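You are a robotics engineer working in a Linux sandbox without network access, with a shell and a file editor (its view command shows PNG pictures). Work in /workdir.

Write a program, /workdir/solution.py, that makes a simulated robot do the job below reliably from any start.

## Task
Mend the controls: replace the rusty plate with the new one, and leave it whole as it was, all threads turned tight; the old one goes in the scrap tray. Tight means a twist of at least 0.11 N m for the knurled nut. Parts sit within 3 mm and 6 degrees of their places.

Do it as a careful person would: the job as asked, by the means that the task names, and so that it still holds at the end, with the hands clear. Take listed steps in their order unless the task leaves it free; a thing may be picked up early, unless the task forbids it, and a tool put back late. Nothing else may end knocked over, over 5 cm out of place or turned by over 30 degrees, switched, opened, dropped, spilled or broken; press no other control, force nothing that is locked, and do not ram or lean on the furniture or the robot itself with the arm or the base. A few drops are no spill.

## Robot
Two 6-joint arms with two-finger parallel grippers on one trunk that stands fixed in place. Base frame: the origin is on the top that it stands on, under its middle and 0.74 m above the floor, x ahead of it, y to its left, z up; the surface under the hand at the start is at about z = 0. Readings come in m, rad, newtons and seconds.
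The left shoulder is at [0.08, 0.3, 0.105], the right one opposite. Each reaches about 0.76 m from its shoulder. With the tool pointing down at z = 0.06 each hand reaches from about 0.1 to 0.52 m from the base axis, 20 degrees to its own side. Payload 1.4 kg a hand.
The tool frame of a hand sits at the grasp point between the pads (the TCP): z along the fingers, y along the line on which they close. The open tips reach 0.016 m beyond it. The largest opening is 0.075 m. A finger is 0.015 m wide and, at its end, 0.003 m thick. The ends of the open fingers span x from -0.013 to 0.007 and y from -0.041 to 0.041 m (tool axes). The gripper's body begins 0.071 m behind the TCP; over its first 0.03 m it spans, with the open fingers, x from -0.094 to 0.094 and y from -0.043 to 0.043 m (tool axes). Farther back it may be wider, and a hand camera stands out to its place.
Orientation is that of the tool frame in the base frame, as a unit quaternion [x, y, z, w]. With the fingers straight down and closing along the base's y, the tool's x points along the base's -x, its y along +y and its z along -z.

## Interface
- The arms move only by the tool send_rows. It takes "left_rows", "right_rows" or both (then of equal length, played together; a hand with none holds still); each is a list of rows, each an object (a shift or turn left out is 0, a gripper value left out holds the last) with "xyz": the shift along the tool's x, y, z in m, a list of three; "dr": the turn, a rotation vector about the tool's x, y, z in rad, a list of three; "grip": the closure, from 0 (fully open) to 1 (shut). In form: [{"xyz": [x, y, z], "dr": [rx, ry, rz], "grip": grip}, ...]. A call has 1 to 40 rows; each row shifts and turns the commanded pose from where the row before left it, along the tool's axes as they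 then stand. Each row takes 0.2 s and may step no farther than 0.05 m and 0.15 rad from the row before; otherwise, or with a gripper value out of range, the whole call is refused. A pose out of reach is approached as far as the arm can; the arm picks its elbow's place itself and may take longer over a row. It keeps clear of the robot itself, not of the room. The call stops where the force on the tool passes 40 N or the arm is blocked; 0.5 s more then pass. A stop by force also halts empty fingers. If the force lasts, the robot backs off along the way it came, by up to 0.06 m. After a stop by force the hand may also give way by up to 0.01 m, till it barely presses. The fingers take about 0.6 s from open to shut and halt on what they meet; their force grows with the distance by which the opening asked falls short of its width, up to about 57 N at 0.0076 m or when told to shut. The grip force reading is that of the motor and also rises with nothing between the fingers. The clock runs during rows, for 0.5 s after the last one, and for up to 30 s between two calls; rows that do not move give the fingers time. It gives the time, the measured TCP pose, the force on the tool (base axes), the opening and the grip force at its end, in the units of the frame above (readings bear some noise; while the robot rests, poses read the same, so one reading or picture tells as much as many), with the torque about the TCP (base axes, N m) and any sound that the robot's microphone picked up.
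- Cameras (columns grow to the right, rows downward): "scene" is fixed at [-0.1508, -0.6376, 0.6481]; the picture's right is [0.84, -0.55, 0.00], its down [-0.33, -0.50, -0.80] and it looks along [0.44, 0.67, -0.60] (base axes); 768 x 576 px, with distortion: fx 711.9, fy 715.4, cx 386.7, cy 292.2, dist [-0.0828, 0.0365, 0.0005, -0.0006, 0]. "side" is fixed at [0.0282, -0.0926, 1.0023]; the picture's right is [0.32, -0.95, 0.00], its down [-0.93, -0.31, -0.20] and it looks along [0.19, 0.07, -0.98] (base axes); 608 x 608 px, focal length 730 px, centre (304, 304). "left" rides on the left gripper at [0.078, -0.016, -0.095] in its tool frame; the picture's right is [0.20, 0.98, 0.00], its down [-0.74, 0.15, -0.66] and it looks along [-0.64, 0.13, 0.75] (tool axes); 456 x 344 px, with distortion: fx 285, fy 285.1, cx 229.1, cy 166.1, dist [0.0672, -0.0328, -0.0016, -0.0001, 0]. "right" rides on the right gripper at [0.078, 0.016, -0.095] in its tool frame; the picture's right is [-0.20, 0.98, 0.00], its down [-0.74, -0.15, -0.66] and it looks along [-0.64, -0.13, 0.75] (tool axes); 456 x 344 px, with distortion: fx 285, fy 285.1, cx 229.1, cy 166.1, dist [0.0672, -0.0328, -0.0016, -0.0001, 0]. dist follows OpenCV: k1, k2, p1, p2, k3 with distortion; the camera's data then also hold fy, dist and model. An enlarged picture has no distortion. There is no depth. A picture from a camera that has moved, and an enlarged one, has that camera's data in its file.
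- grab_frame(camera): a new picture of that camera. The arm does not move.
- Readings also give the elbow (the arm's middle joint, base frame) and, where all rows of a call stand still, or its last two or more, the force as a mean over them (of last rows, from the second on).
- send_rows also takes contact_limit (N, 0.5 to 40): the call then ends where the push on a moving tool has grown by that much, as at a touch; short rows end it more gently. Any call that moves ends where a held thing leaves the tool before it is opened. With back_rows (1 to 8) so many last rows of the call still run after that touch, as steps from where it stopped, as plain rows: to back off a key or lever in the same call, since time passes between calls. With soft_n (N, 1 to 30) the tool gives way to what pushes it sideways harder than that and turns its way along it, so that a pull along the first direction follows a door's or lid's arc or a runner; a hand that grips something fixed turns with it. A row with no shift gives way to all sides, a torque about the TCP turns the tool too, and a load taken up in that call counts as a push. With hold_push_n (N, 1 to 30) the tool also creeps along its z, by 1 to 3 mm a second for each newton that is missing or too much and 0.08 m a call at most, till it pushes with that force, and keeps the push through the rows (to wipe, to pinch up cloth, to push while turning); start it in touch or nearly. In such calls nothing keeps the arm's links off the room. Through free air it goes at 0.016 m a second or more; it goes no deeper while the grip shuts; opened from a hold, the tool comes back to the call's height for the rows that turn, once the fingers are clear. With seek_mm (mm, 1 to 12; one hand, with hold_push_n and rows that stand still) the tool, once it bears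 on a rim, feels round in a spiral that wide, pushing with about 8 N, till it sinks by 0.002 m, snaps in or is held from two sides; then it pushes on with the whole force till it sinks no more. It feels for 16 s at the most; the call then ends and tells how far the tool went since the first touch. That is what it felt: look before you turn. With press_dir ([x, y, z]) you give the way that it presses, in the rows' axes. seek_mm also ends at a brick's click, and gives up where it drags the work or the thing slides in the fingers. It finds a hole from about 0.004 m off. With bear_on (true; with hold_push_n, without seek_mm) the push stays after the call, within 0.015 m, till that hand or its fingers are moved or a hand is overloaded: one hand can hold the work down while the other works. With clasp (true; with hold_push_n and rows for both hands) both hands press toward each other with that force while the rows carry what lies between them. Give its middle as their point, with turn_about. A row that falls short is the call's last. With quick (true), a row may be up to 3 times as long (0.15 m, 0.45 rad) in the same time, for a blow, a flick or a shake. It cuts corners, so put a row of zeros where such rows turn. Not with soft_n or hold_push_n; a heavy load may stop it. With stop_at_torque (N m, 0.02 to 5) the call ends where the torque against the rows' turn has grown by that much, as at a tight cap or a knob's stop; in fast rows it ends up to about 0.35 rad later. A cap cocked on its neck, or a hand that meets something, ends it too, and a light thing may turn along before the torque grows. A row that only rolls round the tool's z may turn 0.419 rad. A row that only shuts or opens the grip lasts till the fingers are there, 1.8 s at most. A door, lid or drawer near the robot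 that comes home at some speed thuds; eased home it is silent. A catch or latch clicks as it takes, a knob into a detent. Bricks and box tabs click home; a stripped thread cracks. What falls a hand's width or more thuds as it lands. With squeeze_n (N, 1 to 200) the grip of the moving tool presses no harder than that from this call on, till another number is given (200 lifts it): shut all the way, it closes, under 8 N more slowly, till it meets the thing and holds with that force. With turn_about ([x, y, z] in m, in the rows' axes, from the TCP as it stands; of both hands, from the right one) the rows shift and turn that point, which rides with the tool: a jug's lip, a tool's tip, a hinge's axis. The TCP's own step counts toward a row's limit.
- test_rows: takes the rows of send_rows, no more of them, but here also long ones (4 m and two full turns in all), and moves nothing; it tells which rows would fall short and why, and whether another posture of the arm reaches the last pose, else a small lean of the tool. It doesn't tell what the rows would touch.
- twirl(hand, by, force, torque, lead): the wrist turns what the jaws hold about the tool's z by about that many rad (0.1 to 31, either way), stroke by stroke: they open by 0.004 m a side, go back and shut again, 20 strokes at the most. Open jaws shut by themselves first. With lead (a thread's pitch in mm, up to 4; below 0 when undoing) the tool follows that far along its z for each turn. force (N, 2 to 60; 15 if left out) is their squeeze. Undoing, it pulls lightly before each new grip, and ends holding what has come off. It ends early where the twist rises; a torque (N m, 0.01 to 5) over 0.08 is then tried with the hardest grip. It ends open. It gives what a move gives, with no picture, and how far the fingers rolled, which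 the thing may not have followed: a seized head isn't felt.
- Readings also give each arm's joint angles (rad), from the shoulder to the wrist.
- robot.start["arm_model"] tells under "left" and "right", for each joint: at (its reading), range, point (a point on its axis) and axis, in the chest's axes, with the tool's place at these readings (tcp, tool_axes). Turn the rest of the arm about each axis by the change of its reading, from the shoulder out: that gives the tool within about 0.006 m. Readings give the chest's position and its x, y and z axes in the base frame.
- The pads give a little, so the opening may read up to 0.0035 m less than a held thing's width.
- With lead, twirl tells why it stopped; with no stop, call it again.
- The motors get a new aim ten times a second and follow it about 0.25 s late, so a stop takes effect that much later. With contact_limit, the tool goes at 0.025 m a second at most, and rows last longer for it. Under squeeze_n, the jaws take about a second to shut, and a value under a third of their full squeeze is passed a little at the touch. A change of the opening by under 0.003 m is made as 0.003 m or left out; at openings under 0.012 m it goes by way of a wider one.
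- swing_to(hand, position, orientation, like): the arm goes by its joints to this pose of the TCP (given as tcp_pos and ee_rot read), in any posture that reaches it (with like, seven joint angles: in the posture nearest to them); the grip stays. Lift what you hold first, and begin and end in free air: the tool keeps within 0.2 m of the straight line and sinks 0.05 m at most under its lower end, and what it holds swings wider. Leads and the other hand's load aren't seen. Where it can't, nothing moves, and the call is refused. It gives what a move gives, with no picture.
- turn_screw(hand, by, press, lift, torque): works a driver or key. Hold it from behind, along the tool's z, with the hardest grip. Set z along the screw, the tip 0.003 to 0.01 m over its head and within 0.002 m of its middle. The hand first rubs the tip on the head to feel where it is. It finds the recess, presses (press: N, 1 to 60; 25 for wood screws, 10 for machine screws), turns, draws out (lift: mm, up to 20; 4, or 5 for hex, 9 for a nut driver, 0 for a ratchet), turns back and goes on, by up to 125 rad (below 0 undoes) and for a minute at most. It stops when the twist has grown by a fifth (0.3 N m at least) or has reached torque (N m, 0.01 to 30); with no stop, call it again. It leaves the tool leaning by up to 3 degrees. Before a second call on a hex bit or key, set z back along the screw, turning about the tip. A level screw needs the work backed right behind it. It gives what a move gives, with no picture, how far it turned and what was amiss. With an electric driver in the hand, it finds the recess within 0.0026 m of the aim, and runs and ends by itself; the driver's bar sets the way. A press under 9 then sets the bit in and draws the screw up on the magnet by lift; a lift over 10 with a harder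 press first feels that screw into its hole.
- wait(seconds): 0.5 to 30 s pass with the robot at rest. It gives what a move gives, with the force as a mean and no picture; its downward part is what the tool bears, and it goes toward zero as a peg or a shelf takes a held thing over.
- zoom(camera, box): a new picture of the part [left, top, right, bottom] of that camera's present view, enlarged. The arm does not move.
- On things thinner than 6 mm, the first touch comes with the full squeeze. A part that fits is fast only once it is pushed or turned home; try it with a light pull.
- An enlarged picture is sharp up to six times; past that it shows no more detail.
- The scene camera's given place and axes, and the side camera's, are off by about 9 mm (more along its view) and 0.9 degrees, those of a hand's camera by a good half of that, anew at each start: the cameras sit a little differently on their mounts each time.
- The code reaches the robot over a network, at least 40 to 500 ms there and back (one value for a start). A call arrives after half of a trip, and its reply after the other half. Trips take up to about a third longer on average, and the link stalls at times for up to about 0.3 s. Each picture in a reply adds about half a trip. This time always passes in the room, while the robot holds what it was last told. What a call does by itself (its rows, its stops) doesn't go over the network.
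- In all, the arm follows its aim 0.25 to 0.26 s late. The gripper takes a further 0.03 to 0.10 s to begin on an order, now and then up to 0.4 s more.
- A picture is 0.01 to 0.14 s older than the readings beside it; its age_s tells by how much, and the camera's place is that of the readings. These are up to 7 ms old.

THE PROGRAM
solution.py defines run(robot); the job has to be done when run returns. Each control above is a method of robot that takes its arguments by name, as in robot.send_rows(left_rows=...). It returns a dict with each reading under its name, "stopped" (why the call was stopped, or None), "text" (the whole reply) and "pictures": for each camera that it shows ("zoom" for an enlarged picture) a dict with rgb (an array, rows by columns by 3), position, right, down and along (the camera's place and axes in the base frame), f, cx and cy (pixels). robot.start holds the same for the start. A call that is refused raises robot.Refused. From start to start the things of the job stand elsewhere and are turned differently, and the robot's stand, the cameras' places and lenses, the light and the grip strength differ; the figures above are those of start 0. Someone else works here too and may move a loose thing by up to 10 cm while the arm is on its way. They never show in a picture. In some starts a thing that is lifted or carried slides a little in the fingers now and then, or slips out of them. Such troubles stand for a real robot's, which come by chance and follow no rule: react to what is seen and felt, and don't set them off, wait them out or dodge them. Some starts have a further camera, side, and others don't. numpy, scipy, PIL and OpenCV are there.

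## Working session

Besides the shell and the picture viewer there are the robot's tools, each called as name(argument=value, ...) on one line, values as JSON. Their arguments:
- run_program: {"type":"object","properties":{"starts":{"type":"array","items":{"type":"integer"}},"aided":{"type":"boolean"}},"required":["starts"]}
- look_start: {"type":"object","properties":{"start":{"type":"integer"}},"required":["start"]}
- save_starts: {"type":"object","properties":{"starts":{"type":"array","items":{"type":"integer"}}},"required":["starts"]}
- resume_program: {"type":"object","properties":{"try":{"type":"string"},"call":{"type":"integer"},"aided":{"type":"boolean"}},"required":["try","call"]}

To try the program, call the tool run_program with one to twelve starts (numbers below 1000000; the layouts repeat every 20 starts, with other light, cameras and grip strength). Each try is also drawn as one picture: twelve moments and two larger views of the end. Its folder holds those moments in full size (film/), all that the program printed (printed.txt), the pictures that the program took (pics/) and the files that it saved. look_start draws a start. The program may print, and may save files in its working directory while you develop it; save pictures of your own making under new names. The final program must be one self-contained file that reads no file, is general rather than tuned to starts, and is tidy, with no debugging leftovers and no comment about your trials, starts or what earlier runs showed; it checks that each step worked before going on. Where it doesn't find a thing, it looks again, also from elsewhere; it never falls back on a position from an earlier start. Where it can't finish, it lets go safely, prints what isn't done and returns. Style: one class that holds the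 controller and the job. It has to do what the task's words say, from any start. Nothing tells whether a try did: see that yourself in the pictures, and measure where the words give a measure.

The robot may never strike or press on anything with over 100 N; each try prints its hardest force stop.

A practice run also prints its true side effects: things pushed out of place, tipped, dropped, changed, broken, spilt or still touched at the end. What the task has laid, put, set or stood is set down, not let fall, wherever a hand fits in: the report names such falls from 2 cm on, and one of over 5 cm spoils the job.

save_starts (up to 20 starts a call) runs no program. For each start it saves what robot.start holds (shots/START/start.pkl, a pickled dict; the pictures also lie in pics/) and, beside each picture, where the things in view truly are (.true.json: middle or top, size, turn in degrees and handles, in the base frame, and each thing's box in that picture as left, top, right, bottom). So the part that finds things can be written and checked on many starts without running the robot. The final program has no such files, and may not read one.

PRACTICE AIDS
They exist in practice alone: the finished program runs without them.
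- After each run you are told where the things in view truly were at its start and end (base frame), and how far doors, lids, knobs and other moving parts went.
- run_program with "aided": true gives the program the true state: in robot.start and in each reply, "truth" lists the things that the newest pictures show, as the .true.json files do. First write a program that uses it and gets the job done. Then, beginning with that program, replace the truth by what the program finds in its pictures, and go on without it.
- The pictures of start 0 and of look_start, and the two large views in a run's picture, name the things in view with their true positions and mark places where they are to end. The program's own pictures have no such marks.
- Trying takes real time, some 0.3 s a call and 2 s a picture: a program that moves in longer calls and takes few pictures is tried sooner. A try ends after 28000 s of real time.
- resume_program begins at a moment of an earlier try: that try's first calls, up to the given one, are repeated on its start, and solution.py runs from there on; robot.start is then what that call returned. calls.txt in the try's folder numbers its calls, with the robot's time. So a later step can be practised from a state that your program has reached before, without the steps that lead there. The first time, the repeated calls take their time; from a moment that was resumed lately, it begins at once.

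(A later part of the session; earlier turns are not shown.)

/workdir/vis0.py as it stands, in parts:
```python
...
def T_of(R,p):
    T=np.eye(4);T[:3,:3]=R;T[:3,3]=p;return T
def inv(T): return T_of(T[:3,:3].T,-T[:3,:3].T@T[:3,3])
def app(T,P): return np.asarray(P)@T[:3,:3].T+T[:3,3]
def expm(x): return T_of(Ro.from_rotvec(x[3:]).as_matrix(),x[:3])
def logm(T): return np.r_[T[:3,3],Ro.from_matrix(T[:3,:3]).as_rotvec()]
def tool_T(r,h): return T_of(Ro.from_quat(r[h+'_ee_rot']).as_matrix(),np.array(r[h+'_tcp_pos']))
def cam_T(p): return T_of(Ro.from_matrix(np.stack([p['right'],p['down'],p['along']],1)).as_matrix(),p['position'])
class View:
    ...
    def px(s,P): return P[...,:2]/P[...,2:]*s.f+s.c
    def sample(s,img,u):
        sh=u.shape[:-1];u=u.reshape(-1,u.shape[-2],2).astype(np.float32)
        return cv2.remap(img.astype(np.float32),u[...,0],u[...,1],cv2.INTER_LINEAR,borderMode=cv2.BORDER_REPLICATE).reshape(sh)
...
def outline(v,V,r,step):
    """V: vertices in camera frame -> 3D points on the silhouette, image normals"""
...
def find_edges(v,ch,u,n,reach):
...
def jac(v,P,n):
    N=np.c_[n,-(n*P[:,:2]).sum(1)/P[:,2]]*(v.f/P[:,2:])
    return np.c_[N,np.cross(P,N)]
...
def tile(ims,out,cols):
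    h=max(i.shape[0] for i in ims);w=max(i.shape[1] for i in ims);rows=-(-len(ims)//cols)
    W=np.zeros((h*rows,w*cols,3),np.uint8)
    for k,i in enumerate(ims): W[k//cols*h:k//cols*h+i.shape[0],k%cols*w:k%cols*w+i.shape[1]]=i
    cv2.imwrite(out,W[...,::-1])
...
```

View /workdir/v/a.png

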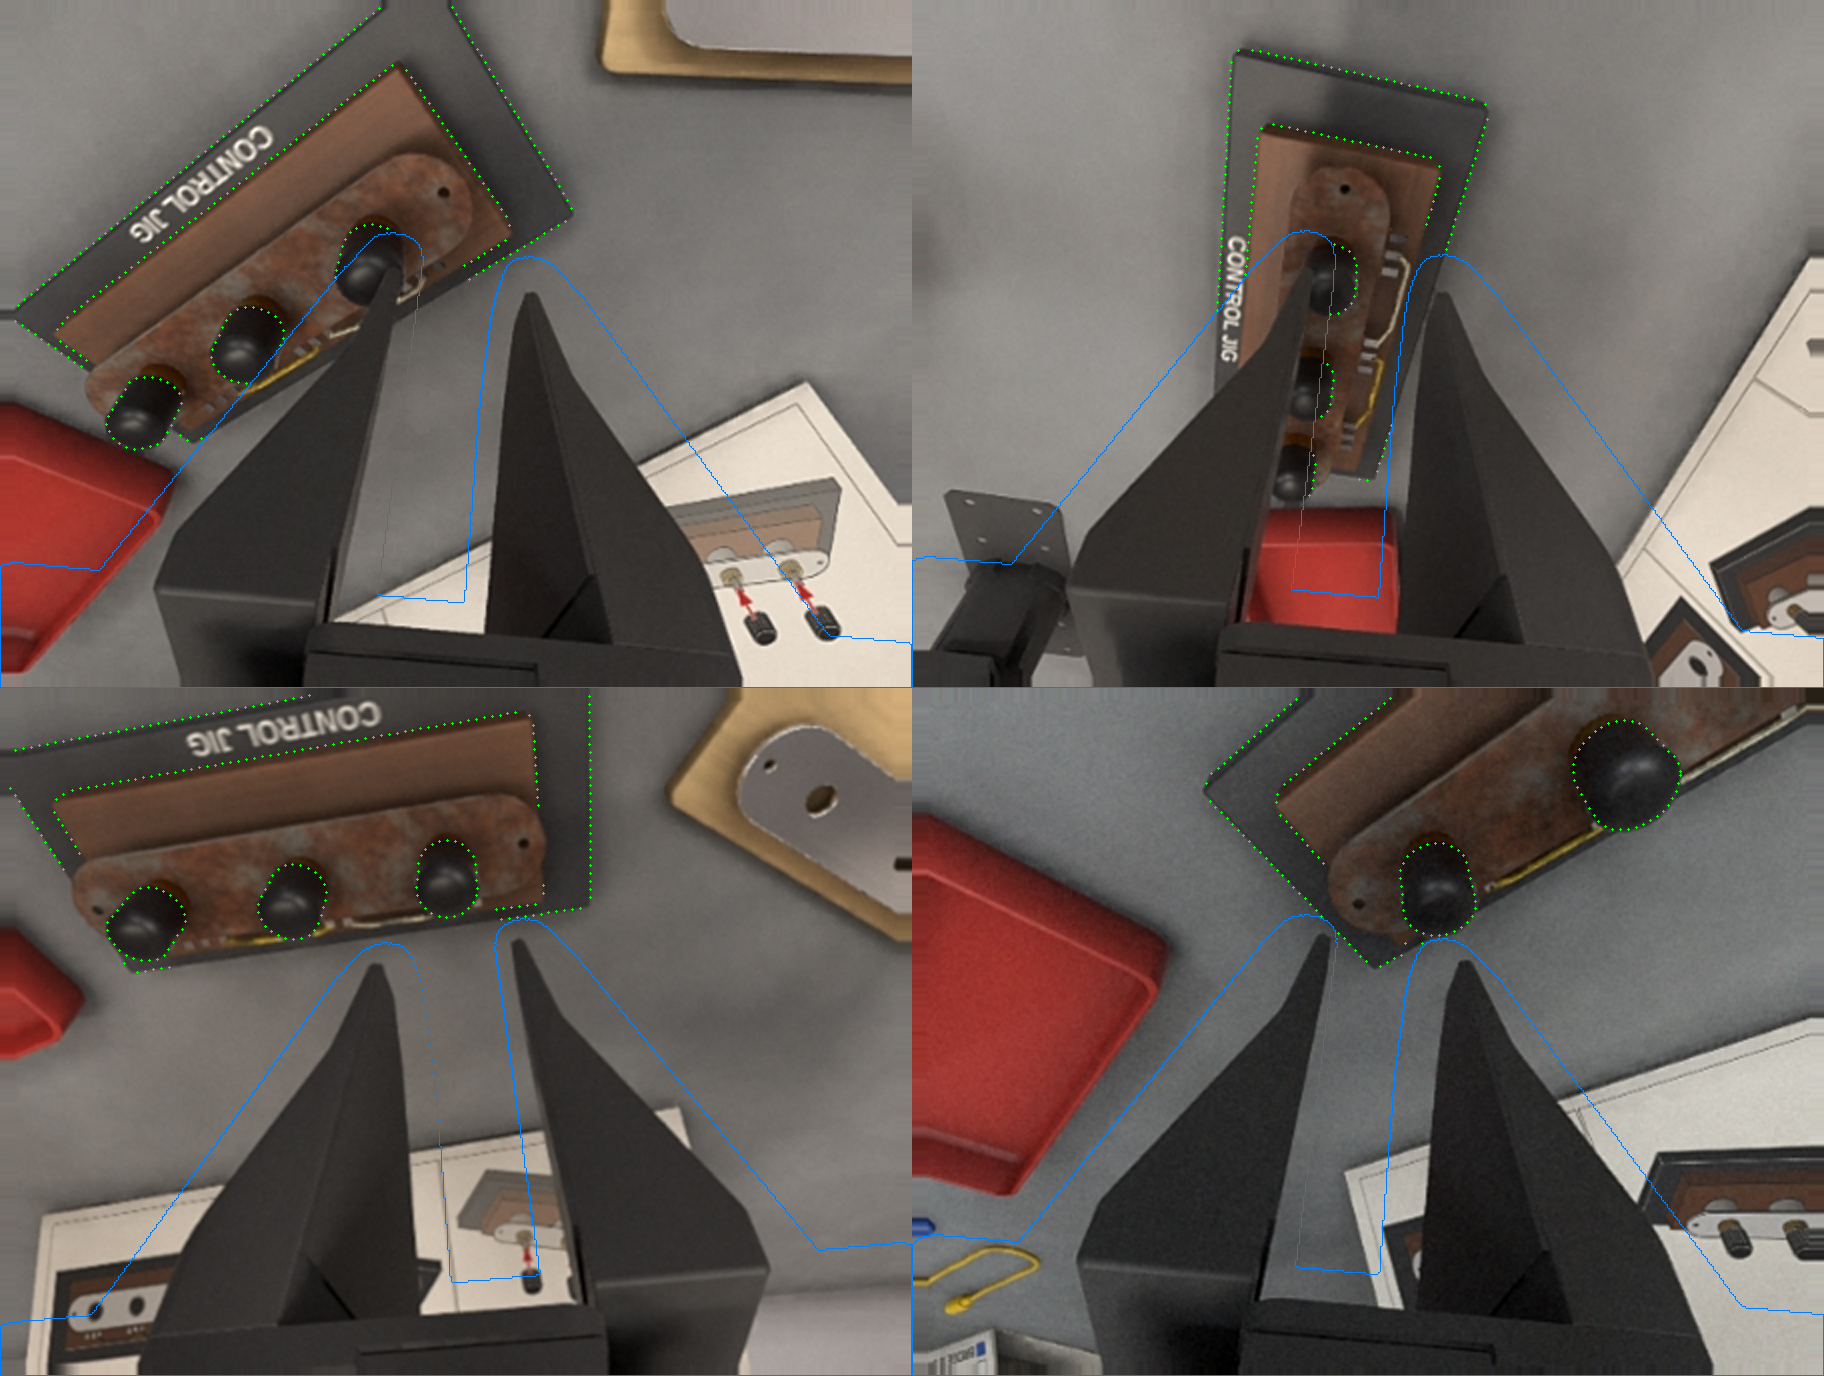

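```bash
cd /workdir; sed -i "s/^G=dict.*/G=dict(bz=0.012,br=0.0025,wl=0.16,ww=0.064,wz=0.026,wr=0.002,kr=0.0089,kz0=0.0503,kz1=0.065,kz2=0.071,kr2=0.0005)/" vis0.py
cat > t3.py <<'EOF'
from vis0 import *
import pickle
from scipy.optimize import least_squares
res=pickle.load(open('fit2.pkl','rb'))
IDX=[0,1,3,4,5,6]
def fk(m,q):
    T=np.eye(4)
    for i,k in enumerate(IDX):
        R=Ro.from_rotvec(np.array(m['axis'][k])/np.linalg.norm(m['axis'][k])*(q[i]-m['at'][k])).as_matrix();p=np.array(m['point'][k])+[0,0,0.105]
        T=T@T_of(R,p-R@p)
    return T@T_of(Ro.from_matrix(np.array(m['tool_axes']).T).as_matrix(),np.array(m['tcp'])+[0,0,0.105])
np.set_printoptions(linewidth=200,suppress=True)
for s in (0,5,7,15):
    start,log=pickle.load(open(f'runs/004_start{s}/log.pkl','rb'))
    c=[t for t in start['truth'] if t['name']=='rusty plate'][0]['centre'];Tj=T_of(np.eye(3),[c[0],c[1],0])
    for h in('left','right'):
        m=start['arm_model'][h];D=[]
        for s2,h2,r,p,T,q in res:
            if s2==s and h2==h and q>0.88:
                qq=np.array(r[h+'_joint angles'])[IDX];Tt=tool_T(r,h)
                D.append((qq,Tt,inv(Tt)@cam_T(p),T,fk(m,qq)))
        if len(D)<5: continue
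        print(s,h,len(D),'fk err',np.abs([logm(inv(d[4])@d[1]) for d in D]).max(0).round(4),'mount',np.mean([logm(d[2]) for d in D],0).round(4))
        def f(x,raw=False):
            out=[]
            for q,Tt,X,T,F in D:
                pred=fk(m,q+x[:6])@inv(F)@Tt
                meas=Tj@inv(T)@inv(X@expm(x[6:12]))
                e=logm(inv(pred)@meas);out.append(np.r_[e[:3]*1e3,np.degrees(e[3:])])
            if raw: return np.array(out)
            return np.r_[(np.array(out)/[.5,.5,.5,.2,.2,.2]).ravel(),x[:6]/0.05,x[6:9]/0.004,x[9:12]/0.007]
        x=least_squares(f,np.zeros(12),loss='soft_l1',x_scale=0.01).x
        print('   dq',np.degrees(x[:6]).round(2),'cam',(x[6:9]*1e3).round(1),np.degrees(x[9:]).round(2),'rms',f(x,True).std(0).round(2))
        if s==5 and h=='left': print(f(x,True).round(2))
EOF
python3 t3.py
```

```text
0 left 18 fk err [0.0004 0.0005 0.0006 0.0019 0.0036 0.0024] mount [ 0.0784 -0.0165 -0.0941 -0.598  -0.4868  1.3035]
   dq [-2.53  2.59 -1.37  3.83  0.99 -2.82] cam [-0.5 -2.6 -6.2] [ 0.1  -0.21  0.04] rms [10.7   0.89  1.26  0.16  0.09  0.13]
0 right 17 fk err [0.0005 0.0003 0.0007 0.0019 0.0022 0.0025] mount [ 0.0775  0.0165 -0.0948 -0.5155 -0.6301  1.6903]
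   dq [-0.1  -0.5   1.17 -1.21 -0.89 -2.32] cam [ 1.8 -2.5  3.3] [-0.07 -0.11 -0.18] rms [0.45 0.63 0.99 0.15 0.15 0.14]
5 left 17 fk err [0.0004 0.0007 0.0006 0.0026 0.0023 0.0026] mount [ 0.0777 -0.0165 -0.0945 -0.5989 -0.4879  1.3046]
   dq [ 3.03 -1.98  3.05 -4.8   2.11 -0.03] cam [-2.1 -0.4  3.2] [-0.23 -0.23 -0.16] rms [0.48 0.93 1.72 0.19 0.18 0.16]
[[ 0.12  0.83 -2.3   0.36  0.01 -0.09]
 [-0.25  0.82 -2.27  0.43 -0.16 -0.06]
 [ 0.26  0.09 -1.42  0.13 -0.07 -0.18]
 [-0.84 -0.72 -1.   -0.18 -0.13 -0.12]
 [-0.86 -1.38 -0.94 -0.18 -0.17 -0.12]
 [ 1.16 -1.97 -1.73  0.08 -0.1   0.24]
 [ 0.34  0.   -0.81  0.15 -0.01  0.09]
 [-0.08 -0.39 -1.16  0.11 -0.18  0.09]
 [-0.29  0.52  0.13  0.02  0.14 -0.15]
 [-0.21 -0.09  1.11 -0.19 -0.15 -0.08]
 [ 0.22 -1.19  0.31  0.04  0.13  0.24]
 [ 0.03  0.02  1.73 -0.    0.01  0.16]
 [-0.59  0.11  1.09  0.06 -0.21  0.15]
 [-0.16  1.94  2.54 -0.17  0.15 -0.04]
 [ 0.37  1.03  2.41  0.    0.37 -0.08]
 [ 0.24  0.27  2.97 -0.22  0.31 -0.11]
 [ 0.41 -0.58  2.17 -0.19  0.26  0.35]]
5 right 12 fk err [0.0004 0.0004 0.0003 0.0023 0.0021 0.0022] mount [ 0.0778  0.0164 -0.0948 -0.5143 -0.6337  1.6909]
   dq [-0.97  1.08 -0.28  0.89 -0.35 -2.42] cam [ 3.6 -6.3 -0.1] [-0.46 -0.27 -0.53] rms [0.44 0.56 0.68 0.09 0.15 0.17]
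7 left 6 fk err [0.0002 0.0003 0.0003 0.0026 0.0012 0.0024] mount [ 0.0777 -0.0169 -0.0941 -0.6006 -0.489   1.303 ]
   dq [ 1.77 -1.23  1.66 -2.39  1.9   1.35] cam [ 3.3 -4.8 10.3] [0.13 0.15 0.01] rms [0.29 0.88 0.52 0.06 0.14 0.13]
7 right 17 fk err [0.0004 0.0006 0.0005 0.0022 0.0023 0.0014] mount [ 0.0781  0.0165 -0.0947 -0.5151 -0.6339  1.6885]
   dq [-0.5   0.22 -0.18  0.54 -0.03  0.5 ] cam [-1.1 -4.7  6.3] [0.19 0.11 0.18] rms [0.3  0.68 0.56 0.12 0.12 0.14]
15 left 18 fk err [0.0005 0.0005 0.0006 0.003  0.0029 0.003 ] mount [ 0.0781 -0.0159 -0.0942 -0.599  -0.4882  1.3018]
   dq [ 0.54 -0.73  1.18 -1.33 -0.52  1.34] cam [-1.5  4.   3.8] [-0.39  0.05  0.02] rms [0.32 0.64 1.07 0.17 0.13 0.16]
15 right 14 fk err [0.0004 0.0007 0.0004 0.0022 0.0024 0.0011] mount [ 0.0779  0.0159 -0.0947 -0.514  -0.6312  1.6884]
   dq [-0.53  1.81  0.17  1.08  3.58 -2.1 ] cam [-2.2  3.6 -2.9] [ 0.08 -0.03 -0.05] rms [0.61 1.02 1.02 0.15 0.14 0.16]
```

```bash
cd /workdir; cat > t4.py <<'EOF'
from vis0 import *
import pickle
ims=[]
for s in (0,15):
    start,log=pickle.load(open(f'runs/004_start{s}/log.pkl','rb'))
    for tag,r,p in log:
        h,k=tag.split()[:2]
        if k=='fingers' and h=='left':
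            print(s,h,r[h+'_width'],p['f'],p['cx'],p['cy'],p['rgb'].shape)
            if 0.01<r[h+'_width']<0.04 or r[h+'_width']>0.07:
                im=(255*(p['rgb']/255.)**0.5).astype(np.uint8);ims.append(cv2.resize(im,None,fx=1.35,fy=1.35,interpolation=cv2.INTER_CUBIC))
tile(ims,'v/a.png',3)
EOF
python3 t4.py
```

```text
0 left 0.075 654.6 225.8 175.6 (347, 456, 3)
0 left 0.05 654.6 225.8 175.6 (347, 456, 3)
0 left 0.03 1086.2 224.4 253.2 (347, 456, 3)
0 left 0.016 1086.2 224.4 253.2 (347, 456, 3)
0 left 0.0 1086.2 224.4 253.2 (347, 456, 3)
15 left 0.075 654.6 225.8 175.6 (347, 456, 3)
15 left 0.0499 654.6 225.8 175.6 (347, 456, 3)
15 left 0.0299 1086.2 224.4 253.2 (347, 456, 3)
15 left 0.0161 1086.2 224.4 253.2 (347, 456, 3)
15 left 0.0 1086.2 224.4 253.2 (347, 456, 3)
```

View /workdir/v/a.png

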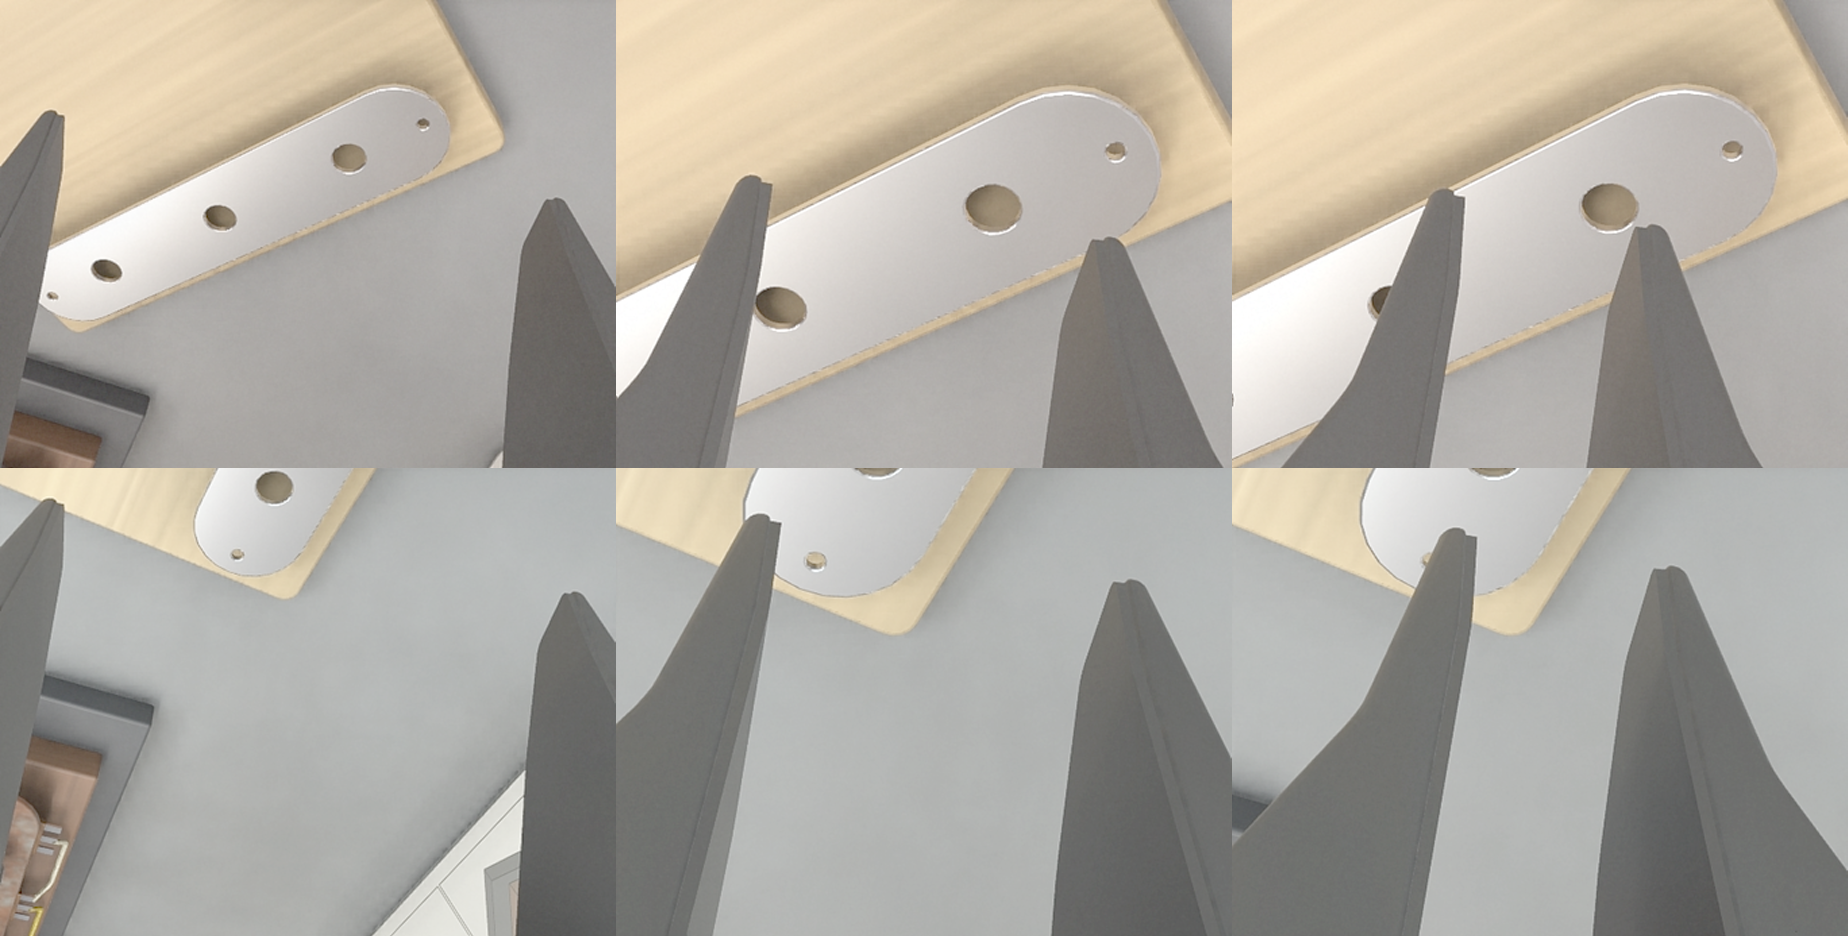

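```bash
cd /workdir; cat >> t3.py <<'EOF'
EOF
python3 - <<'EOF'
s=open('/workdir/t3.py').read()
s=s.replace("        if s==5 and h=='left': print(f(x,True).round(2))\n","        OUT[s,h]=D[0][2]@expm(x[6:12])\n").replace("np.set_print","OUT={}\nnp.set_print")+"pickle.dump(OUT,open('he.pkl','wb'))\n"
open('/workdir/t3.py','w').write(s)
EOF
python3 t3.py >/dev/null; cat > t5.py <<'EOF'
from vis0 import *
import pickle
np.set_printoptions(linewidth=200,suppress=True)
HE=pickle.load(open('he.pkl','rb'))
F=dict(xa0=0.004,xb0=-0.004,t0=0.0025,xa1=0.006,xb1=-0.018,t1=0.006,y0=0.0,y1=0.0,zp=0.0155,xo1=0.005,xp=0.004)
def tips(w,F):
    out=[]
    for s in(-1,1):
        V=[(F['xa0'],F['t0'],0.0152),(F['xa0'],F['t0']-0.001,0.016),(F['xb0'],F['t0'],0.016),(F['xp'],F['y0'],F['zp']),(F['xb0'],F['y0'],F['zp']),
           (F['xa1'],F['y1'],-0.002),(F['xb1'],F['y1'],-0.002),(F['xa1'],F['t1'],-0.002)]
        out.append((np.array([[x,s*(w/2+y),z] for x,y,z in V]),0,'dark'))
    return out
def S_of(v,T,w,F,step=3):
    out=[]
    for i,(V,r,ch) in enumerate(tips(w,F)):
        P,n,a,b,fr=outline(v,app(T,V),0,step);u=v.px(P);z=app(inv(T),P)[:,2]
        ok=(z>0.001)&(u[:,0]>5)&(u[:,0]<v.w-6)&(u[:,1]>5)&(u[:,1]<v.h-6)
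        out.append((i,P[ok],n[ok],a[ok],b[ok],fr[ok]))
    return out
C={}
for s in (0,5,7,15):
    start,log=pickle.load(open(f'runs/004_start{s}/log.pkl','rb'))
    for tag,r,p in log:
        h,k=tag.split()[:2]
        if k=='fingers' and r[h+'_width']>0.01: C.setdefault((s,h),[inv(HE[s,h]),[]])[1].append((View(p),r[h+'_width']))
for key,c in C.items():
    best=(-9,None)
    for dz in np.arange(-0.008,0.0081,0.002):
      g=np.arange(-0.006,0.0061,0.0005);D=np.stack(np.meshgrid(g,g,[dz]),-1).reshape(-1,3);sc=0
      for v,w in c[1]:
        bl=cv2.GaussianBlur(v.ch['dark'],(0,0),2)
        for i,P,n,*_ in S_of(v,c[0],w,F,6):
            u=v.px(P[None]+D[:,None]);sc=sc+np.clip(v.sample(bl,u-4*n)-v.sample(bl,u+4*n),-.3,.5).sum(1)
      if sc.max()>best[0]: best=(sc.max(),D[sc.argmax()])
    c[0]=expm(np.r_[best[1],0,0,0])@c[0]
keys=list(F)
for it in range(14):
    reach=12 if it<4 else 6 if it<8 else 3
    H=np.zeros((len(keys),)*2);b=np.zeros(len(keys));R=[];st=[]
    for key,c in C.items():
        T=c[0];J=[];Jg=[];dd=[];w_=[]
        for v,w in c[1]:
            for i,P,n,a,bb,fr in S_of(v,T,w,F):
                if not len(P): continue
                e,gr=find_edges(v,'dark',v.px(P),n,reach);j=jac(v,P,n);J.append(j);dd.append(e);w_.append(np.clip((gr-0.05)/0.15,0,1));cols=[]
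                for k in keys:
                    g2=dict(F);g2[k]+=1e-4;dV=(tips(w,g2)[i][0]-tips(w,F)[i][0])@T[:3,:3].T
                    cols.append((j[:,:3]*(dV[a]*(1-fr[:,None])+dV[bb]*fr[:,None])).sum(1)/1e-4)
                Jg.append(np.stack(cols,1))
        J=np.concatenate(J);Jg=np.concatenate(Jg);dd=np.concatenate(dd);w=np.concatenate(w_)/(1+(dd/(reach/3))**2)
        e=logm(T@HE[key]);W=np.diag([0,0,0]+[1/0.0005**2]*3)
        A=J.T@(w[:,None]*J)+W;Bm=J.T@(w[:,None]*Jg);g=J.T@(w*dd)-W@e
        H+=Jg.T@(w[:,None]*Jg)-Bm.T@np.linalg.solve(A,Bm);b+=Jg.T@(w*dd)-Bm.T@np.linalg.solve(A,g);st.append((c,A,Bm,g));R.append(np.median(np.abs(dd)))
    x=np.linalg.solve(H+np.diag([1e14 if k=='xa0' else 1e7 for k in keys]),b)
    for k,dx in zip(keys,x): F[k]+=dx
    for c,A,Bm,g in st: c[0]=expm(np.linalg.solve(A,g-Bm@x))@c[0]
print(np.round(R,2),{k:round(float(x*1e3),2) for k,x in F.items()})
ims=[]
for key,c in C.items():
    X=inv(c[0]);print(key,'tip-based',(X[:3,3]*1e3).round(1),'kin',(HE[key][:3,3]*1e3).round(1),'rot diff',np.degrees(logm(inv(HE[key])@X)[3:]).round(2))
for key in[(0,'left'),(7,'right')]:
  for v,w in C[key][1][:3]:
    im=cv2.resize(v.rgb,None,fx=1.3,fy=1.3)
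    for i,P,n,*_ in S_of(v,C[key][0],w,F):
        for u in v.px(P): cv2.circle(im,tuple(((u+.5)*1.3-.5).round().astype(int)),1,(0,255,0),-1)
    ims.append(im)
tile(ims,'v/a.png',3)
EOF
time python3 t5.py
```

```text
[0.22 0.25 0.45 0.26 0.37 0.33 0.4  0.32] {'xa0': 4.0, 'xb0': -6.75, 't0': 2.94, 'xa1': 3.86, 'xb1': -22.46, 't1': 6.13, 'y0': -0.01, 'y1': -0.02, 'zp': 15.5, 'xo1': 5.0, 'xp': 3.58}
(0, 'left') tip-based [ 81.1 -17.1 -94.3] kin [ 84.5 -17.7 -96.9] rot diff [-0.    0.04 -0.08]
(0, 'right') tip-based [ 75.   18.2 -92.3] kin [ 76.8  19.4 -90.8] rot diff [-0.    0.04 -0.09]
(5, 'left') tip-based [ 74.1 -19.9 -92.2] kin [ 75.9 -18.  -91.7] rot diff [-0.    0.07 -0.13]
(5, 'right') tip-based [ 78.7  20.7 -89.9] kin [ 82.3  21.8 -90.7] rot diff [ 0.    0.06 -0.04]
(7, 'left') tip-based [ 74.2 -11.8 -87.8] kin [ 76.4 -14.1 -82.8] rot diff [ 0.   -0.07  0.15]
(7, 'right') tip-based [ 76.   15.  -89.5] kin [ 77.8  15.2 -87. ] rot diff [-0.    0.01 -0.02]
(15, 'left') tip-based [ 70.4 -16.6 -96.9] kin [ 72.  -16.3 -93.9] rot diff [ 0.   -0.06  0.11]
(15, 'right') tip-based [ 74.3  14.1 -90.3] kin [ 77.3  13.9 -99.5] rot diff [-0.01 -0.03  0.05]
real	0m3.041s
user	0m3.100s
sys	0m0.144s
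```

View /workdir/v/a.png

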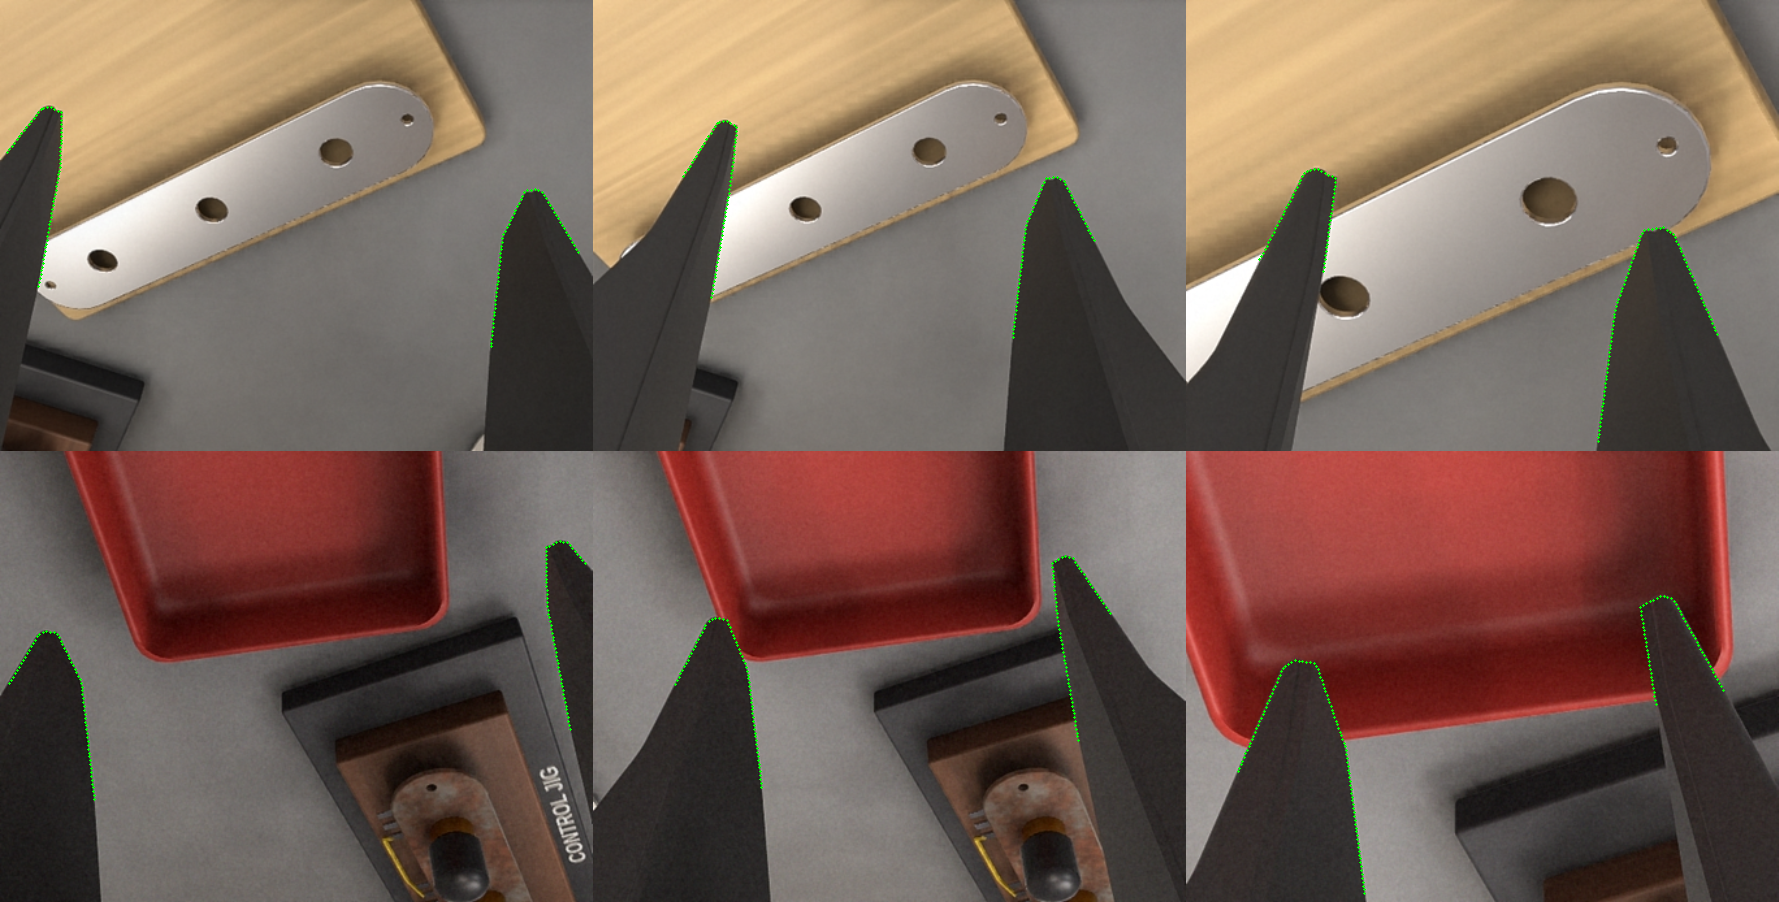

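```bash
cd /workdir; cat >> vis0.py <<'EOF'
def tips(w):
    V=[(0.0066,0.0029,0.0152),(0.0066,0.0019,0.016),(-0.0042,0.0029,0.016),(0.0062,0,0.0155),(-0.0042,0,0.0155),(0.0065,0,-0.002),(-0.0199,0,-0.002),(0.0065,0.0061,-0.002)]
    return [np.array([[x,s*(w/2+y),z] for x,y,z in V]) for s in(-1,1)]
def tip_pts(v,T,w,step=3):
    out=[]
    for V in tips(w):
        P,n,*_=outline(v,app(T,V),0,step);u=v.px(P);z=app(inv(T),P)[:,2]
        ok=(z>0.001)&(u[:,0]>5)&(u[:,0]<v.w-6)&(u[:,1]>5)&(u[:,1]<v.h-6);out.append((P[ok],n[ok]))
    return np.concatenate([o[0] for o in out]),np.concatenate([o[1] for o in out])
def fit_tips(T,views,rs=0.006):
    T0=T;best=(-9,None)
    for dz in np.arange(-0.016,0.0161,0.002):
      g=np.arange(-0.01,0.0101,0.0007);D=np.stack(np.meshgrid(g,g,[dz]),-1).reshape(-1,3);sc=0
      for v,w in views:
        bl=cv2.GaussianBlur(v.ch['dark'],(0,0),1.5);P,n=tip_pts(v,T,w,4)
        u=v.px(P[None]+D[:,None]);sc=sc+np.clip(v.sample(bl,u-3*n)-v.sample(bl,u+3*n),-.3,.5).sum(1)
      if sc.max()>best[0]: best=(sc.max(),D[sc.argmax()])
    T=expm(np.r_[best[1],0,0,0])@T
    for reach in (6,4,3,2,2):
        J=[];d=[];w_=[]
        for v,w in views:
            P,n=tip_pts(v,T,w,2);e,gr=find_edges(v,'dark',v.px(P),n,reach);J.append(jac(v,P,n));d.append(e);w_.append(np.clip((gr-0.05)/0.15,0,1))
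        J=np.concatenate(J);d=np.concatenate(d);w=np.concatenate(w_)/(1+(d/(reach/3))**2)
        W=np.diag([0,0,0]+[1/rs**2]*3)
        T=expm(np.linalg.solve(J.T@(w[:,None]*J)/4+W,J.T@(w*d)/4-W@logm(T@inv(T0))))@T
    return T,np.mean(np.abs(d)<1)
IDX=[0,1,3,4,5,6]
def fk(m,q,pts=False):
    T=np.eye(4);out=[]
    for i,k in enumerate(IDX):
        R=Ro.from_rotvec(np.array(m['axis'][k])/np.linalg.norm(m['axis'][k])*(q[i]-m['at'][k])).as_matrix();p=np.array(m['point'][k])+[0,0,0.105]
        out.append((app(T,p),T[:3,:3]@np.array(m['axis'][k])))
        T=T@T_of(R,p-R@p)
    T=T@T_of(Ro.from_matrix(np.array(m['tool_axes']).T).as_matrix(),np.array(m['tcp'])+[0,0,0.105])
    return (T,out) if pts else T
EOF
cat > t6.py <<'EOF'
from vis0 import *
import pickle
from scipy.optimize import least_squares
np.set_printoptions(linewidth=200,suppress=True)
O=[]
for s in range(20):
    d=pickle.load(open(f'shots/{s}/start.pkl','rb'))
    for h in('left','right'):
        v=View(d['pictures'][h]);T0=inv(v.T)@tool_T(d,h);T,q=fit_tips(T0,[(v,d[h+'_width'])],0.002)
        if q>0.8: O.append(np.r_[inv(T)[:3,3]-inv(T0)[:3,3],logm(T0@inv(T))[:3]]*1e3)
print(len(O),'mean',np.mean(O,0).round(2),'std',np.std(O,0).round(2))
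res=pickle.load(open('fit2.pkl','rb'));HE=pickle.load(open('he.pkl','rb'))
tot={}
for s in (0,5,7,15):
    start,log=pickle.load(open(f'runs/004_start{s}/log.pkl','rb'))
    c=[t for t in start['truth'] if t['name']=='rusty plate'][0]['centre'];Tj=T_of(np.eye(3),[c[0],c[1],0])
    for h in('left','right'):
        m=start['arm_model'][h];D=[]
        vs=[(View(p),r[h+'_width']) for tag,r,p in log if tag==h+' fingers' and r[h+'_width']>0.02]
        r=[r for tag,r,p in log if tag==h+' fingers'][0]
        T0=inv(vs[0][0].T)@tool_T(r,h);Tct,q=fit_tips(T0,vs)
        print(s,h,'q',q.round(2),'tips-kin',(logm(Tct@HE[s,h])[:3]*1e3).round(1),np.degrees(logm(Tct@HE[s,h])[3:]).round(2),'tips-nom',np.degrees(logm(Tct@inv(T0))[3:]).round(2))
        for s2,h2,r,p,T,q in res:
            if s2==s and h2==h and q>0.9:
                qq=np.array(r[h+'_joint angles'])[IDX];Tt=tool_T(r,h);F,ax=fk(m,qq,True)
                tau=np.array([np.cross(a[1],F[:3,3]-a[0])[2] for a in ax]);tau[3:]=0
                D.append((qq,Tt,Tj@inv(T)@Tct,F,tau))
        for name,pr in dict(plain=[0,0,0,0,0,0,0,0],base=[.01,.01,.01,0,0,0,0,0],tilt=[.01,.01,.01,.01,.01,0,0,0],sag=[.01,.01,.01,0,0,.2,.2,0],tool=[.01,.01,.01,0,0,0,0,1]).items():
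            pr=np.array(pr)
            def f(x,raw=False):
                out=[];y=x[6:14]*pr
                for q,Tt,meas,F,tau in D:
                    pred=expm(np.r_[y[:5],0])@fk(m,q+x[:6]-tau*np.r_[0,y[5],y[6],0,0,0])@inv(F)@Tt@expm(pr[7]*x[14:20]*[.002,.002,.002,.005,.005,.005])
                    e=logm(inv(pred)@meas);out.append(np.r_[e[:3]*1e3,np.degrees(e[3:])])
                if raw: return np.array(out)
                return np.r_[(np.array(out)/[.5,.5,.5,.2,.2,.2]).ravel(),x[:6]/0.05,x[6:]]
            x=least_squares(f,np.zeros(20),loss='soft_l1').x
            e=np.median(np.abs(f(x,True)),0)*1.48;tot.setdefault(name,[]).append(e)
            if name in('sag','base'):print('    ',name,np.degrees(x[:6]).round(1),(x[6:14]*pr*1e3).round(1),e.round(2))
for k,v in tot.items(): print(k,np.mean(v,0).round(2))
EOF
time python3 t6.py
```

```text
40 mean [ 0.54  0.37  1.06  0.34 -1.14  0.42] std [4.2  3.6  4.49 3.4  3.32 5.31]
0 left q 1.0 tips-kin [-0.3  1.4 -2.7] [ 0.15 -0.13  0.24] tips-nom [ 0.05 -0.08  0.12]
     base [-0.9  1.6 -0.3  4.   0.8 -1.4] [11.7  1.8  0.1  0.   0.   0.   0.   0. ] [0.65 0.37 0.82 0.13 0.12 0.11]
     sag [-0.9  1.4  0.5  4.2  0.8 -1.4] [ 11.7   1.4  -0.7  -0.    0.    5.6 -75.1   0. ] [0.53 0.23 0.63 0.14 0.11 0.11]
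0 right q 0.88 tips-kin [ 1.7 -0.4  1.6] [ 0.11 -0.18  0.27] tips-nom [0.13 0.05 0.35]
     base [-0.6  1.   0.1 -1.5 -1.  -2.7] [-5.5 -2.8  2.2  0.   0.   0.   0.   0. ] [0.41 0.64 0.74 0.11 0.11 0.13]
     sag [-0.6  0.9  0.4 -1.5 -1.  -2.7] [ -5.5  -2.6   2.   -0.   -0.    2.6 -29.1   0. ] [0.4  0.64 0.65 0.1  0.1  0.13]
5 left q 0.96 tips-kin [ 2.5 -0.   1. ] [-0.28 -0.43  0.34] tips-nom [ 0.05 -0.16  0.47]
     base [ 0.3  0.8 -0.6 -4.3  1.9 -3.2] [-21.2  -1.7   1.5   0.    0.    0.    0.    0. ] [0.4  0.61 0.46 0.11 0.24 0.12]
     sag [ 0.4  0.   0.1 -4.2  1.9 -3.1] [-19.7  -2.2   0.4   0.    0.   23.  -33.4   0. ] [0.43 0.68 0.57 0.14 0.2  0.12]
5 right q 0.92 tips-kin [ 1.4 -1.2 -1.2] [-0.34 -0.27  0.1 ] tips-nom [0.25 0.23 0.64]
     base [-1.   0.7 -0.1  0.9 -0.3 -2.3] [-0.5  0.8 -1.2  0.   0.   0.   0.   0. ] [0.4  0.25 0.86 0.14 0.26 0.15]
     sag [-1.  -0.1  0.4  0.9 -0.3 -2.3] [  0.1   1.2  -1.8  -0.    0.   29.1 -25.5   0. ] [0.49 0.2  0.91 0.15 0.27 0.15]
7 left q 0.99 tips-kin [-2.8 -3.6  3.8] [-0.1   0.31 -0.46] tips-nom [-0.12  0.46 -0.35]
     base [ 1.1  0.7 -0.5 -2.2  2.   1.4] [-7.6  1.7 -0.7  0.   0.   0.   0.   0. ] [0.36 1.01 0.36 0.12 0.12 0.16]
     sag [ 1.  -0.1  0.4 -2.2  2.   1.3] [ -7.7   1.2  -0.9  -0.    0.   32.1 -69.3   0. ] [0.31 1.02 0.37 0.13 0.1  0.16]
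7 right q 0.74 tips-kin [ 0.6 -1.3  2.2] [-0.07 -0.07  0.09] tips-nom [-0.07 -0.19 -0.33]
     base [-0.3  0.9 -0.9  0.5  0.1  0.6] [-1.9 -2.2 -1.5  0.   0.   0.   0.   0. ] [0.15 0.71 0.52 0.21 0.1  0.11]
     sag [-0.3  1.  -1.1  0.5  0.1  0.6] [-1.9 -2.2 -1.5  0.   0.  -1.2 15.2  0. ] [0.13 0.67 0.5  0.21 0.1  0.11]
15 left q 0.97 tips-kin [-0.5 -1.8  3. ] [-0.25  0.36 -0.36] tips-nom [ 0.08  0.29 -0.24]
     base [-0.6  0.6 -0.7 -1.  -0.4  0.7] [-9.   1.7 -3.1  0.   0.   0.   0.   0. ] [0.39 0.45 0.47 0.18 0.15 0.18]
     sag [-0.5 -0.2 -0.2 -1.  -0.4  0.8] [ -7.6   0.9  -3.8  -0.   -0.   29.  -17.    0. ] [0.35 0.38 0.53 0.18 0.13 0.18]
15 right q 0.88 tips-kin [-0.3  5.9 -7.2] [ 0.09  0.02 -0.14] tips-nom [ 0.04  0.15 -0.11]
     base [ 0.4  0.4 -0.1  3.   3.5 -1.3] [ 9.1  2.4 -1.9  0.   0.   0.   0.   0. ] [0.41 0.7  0.83 0.12 0.13 0.22]
     sag [ 0.4  0.2  0.5  3.1  3.5 -1.3] [  9.2   2.7  -2.7   0.   -0.    7.5 -50.3   0. ] [0.37 0.73 0.7  0.13 0.17 0.21]
plain [0.53 0.95 1.01 0.15 0.16 0.15]
base [0.4  0.59 0.63 0.14 0.15 0.15]
tilt [0.37 0.49 0.35 0.12 0.17 0.15]
sag [0.38 0.57 0.61 0.15 0.15 0.15]
tool [0.38 0.48 0.61 0.1  0.15 0.15]
real	0m51.326s
user	0m51.481s
sys	0m0.184s
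```

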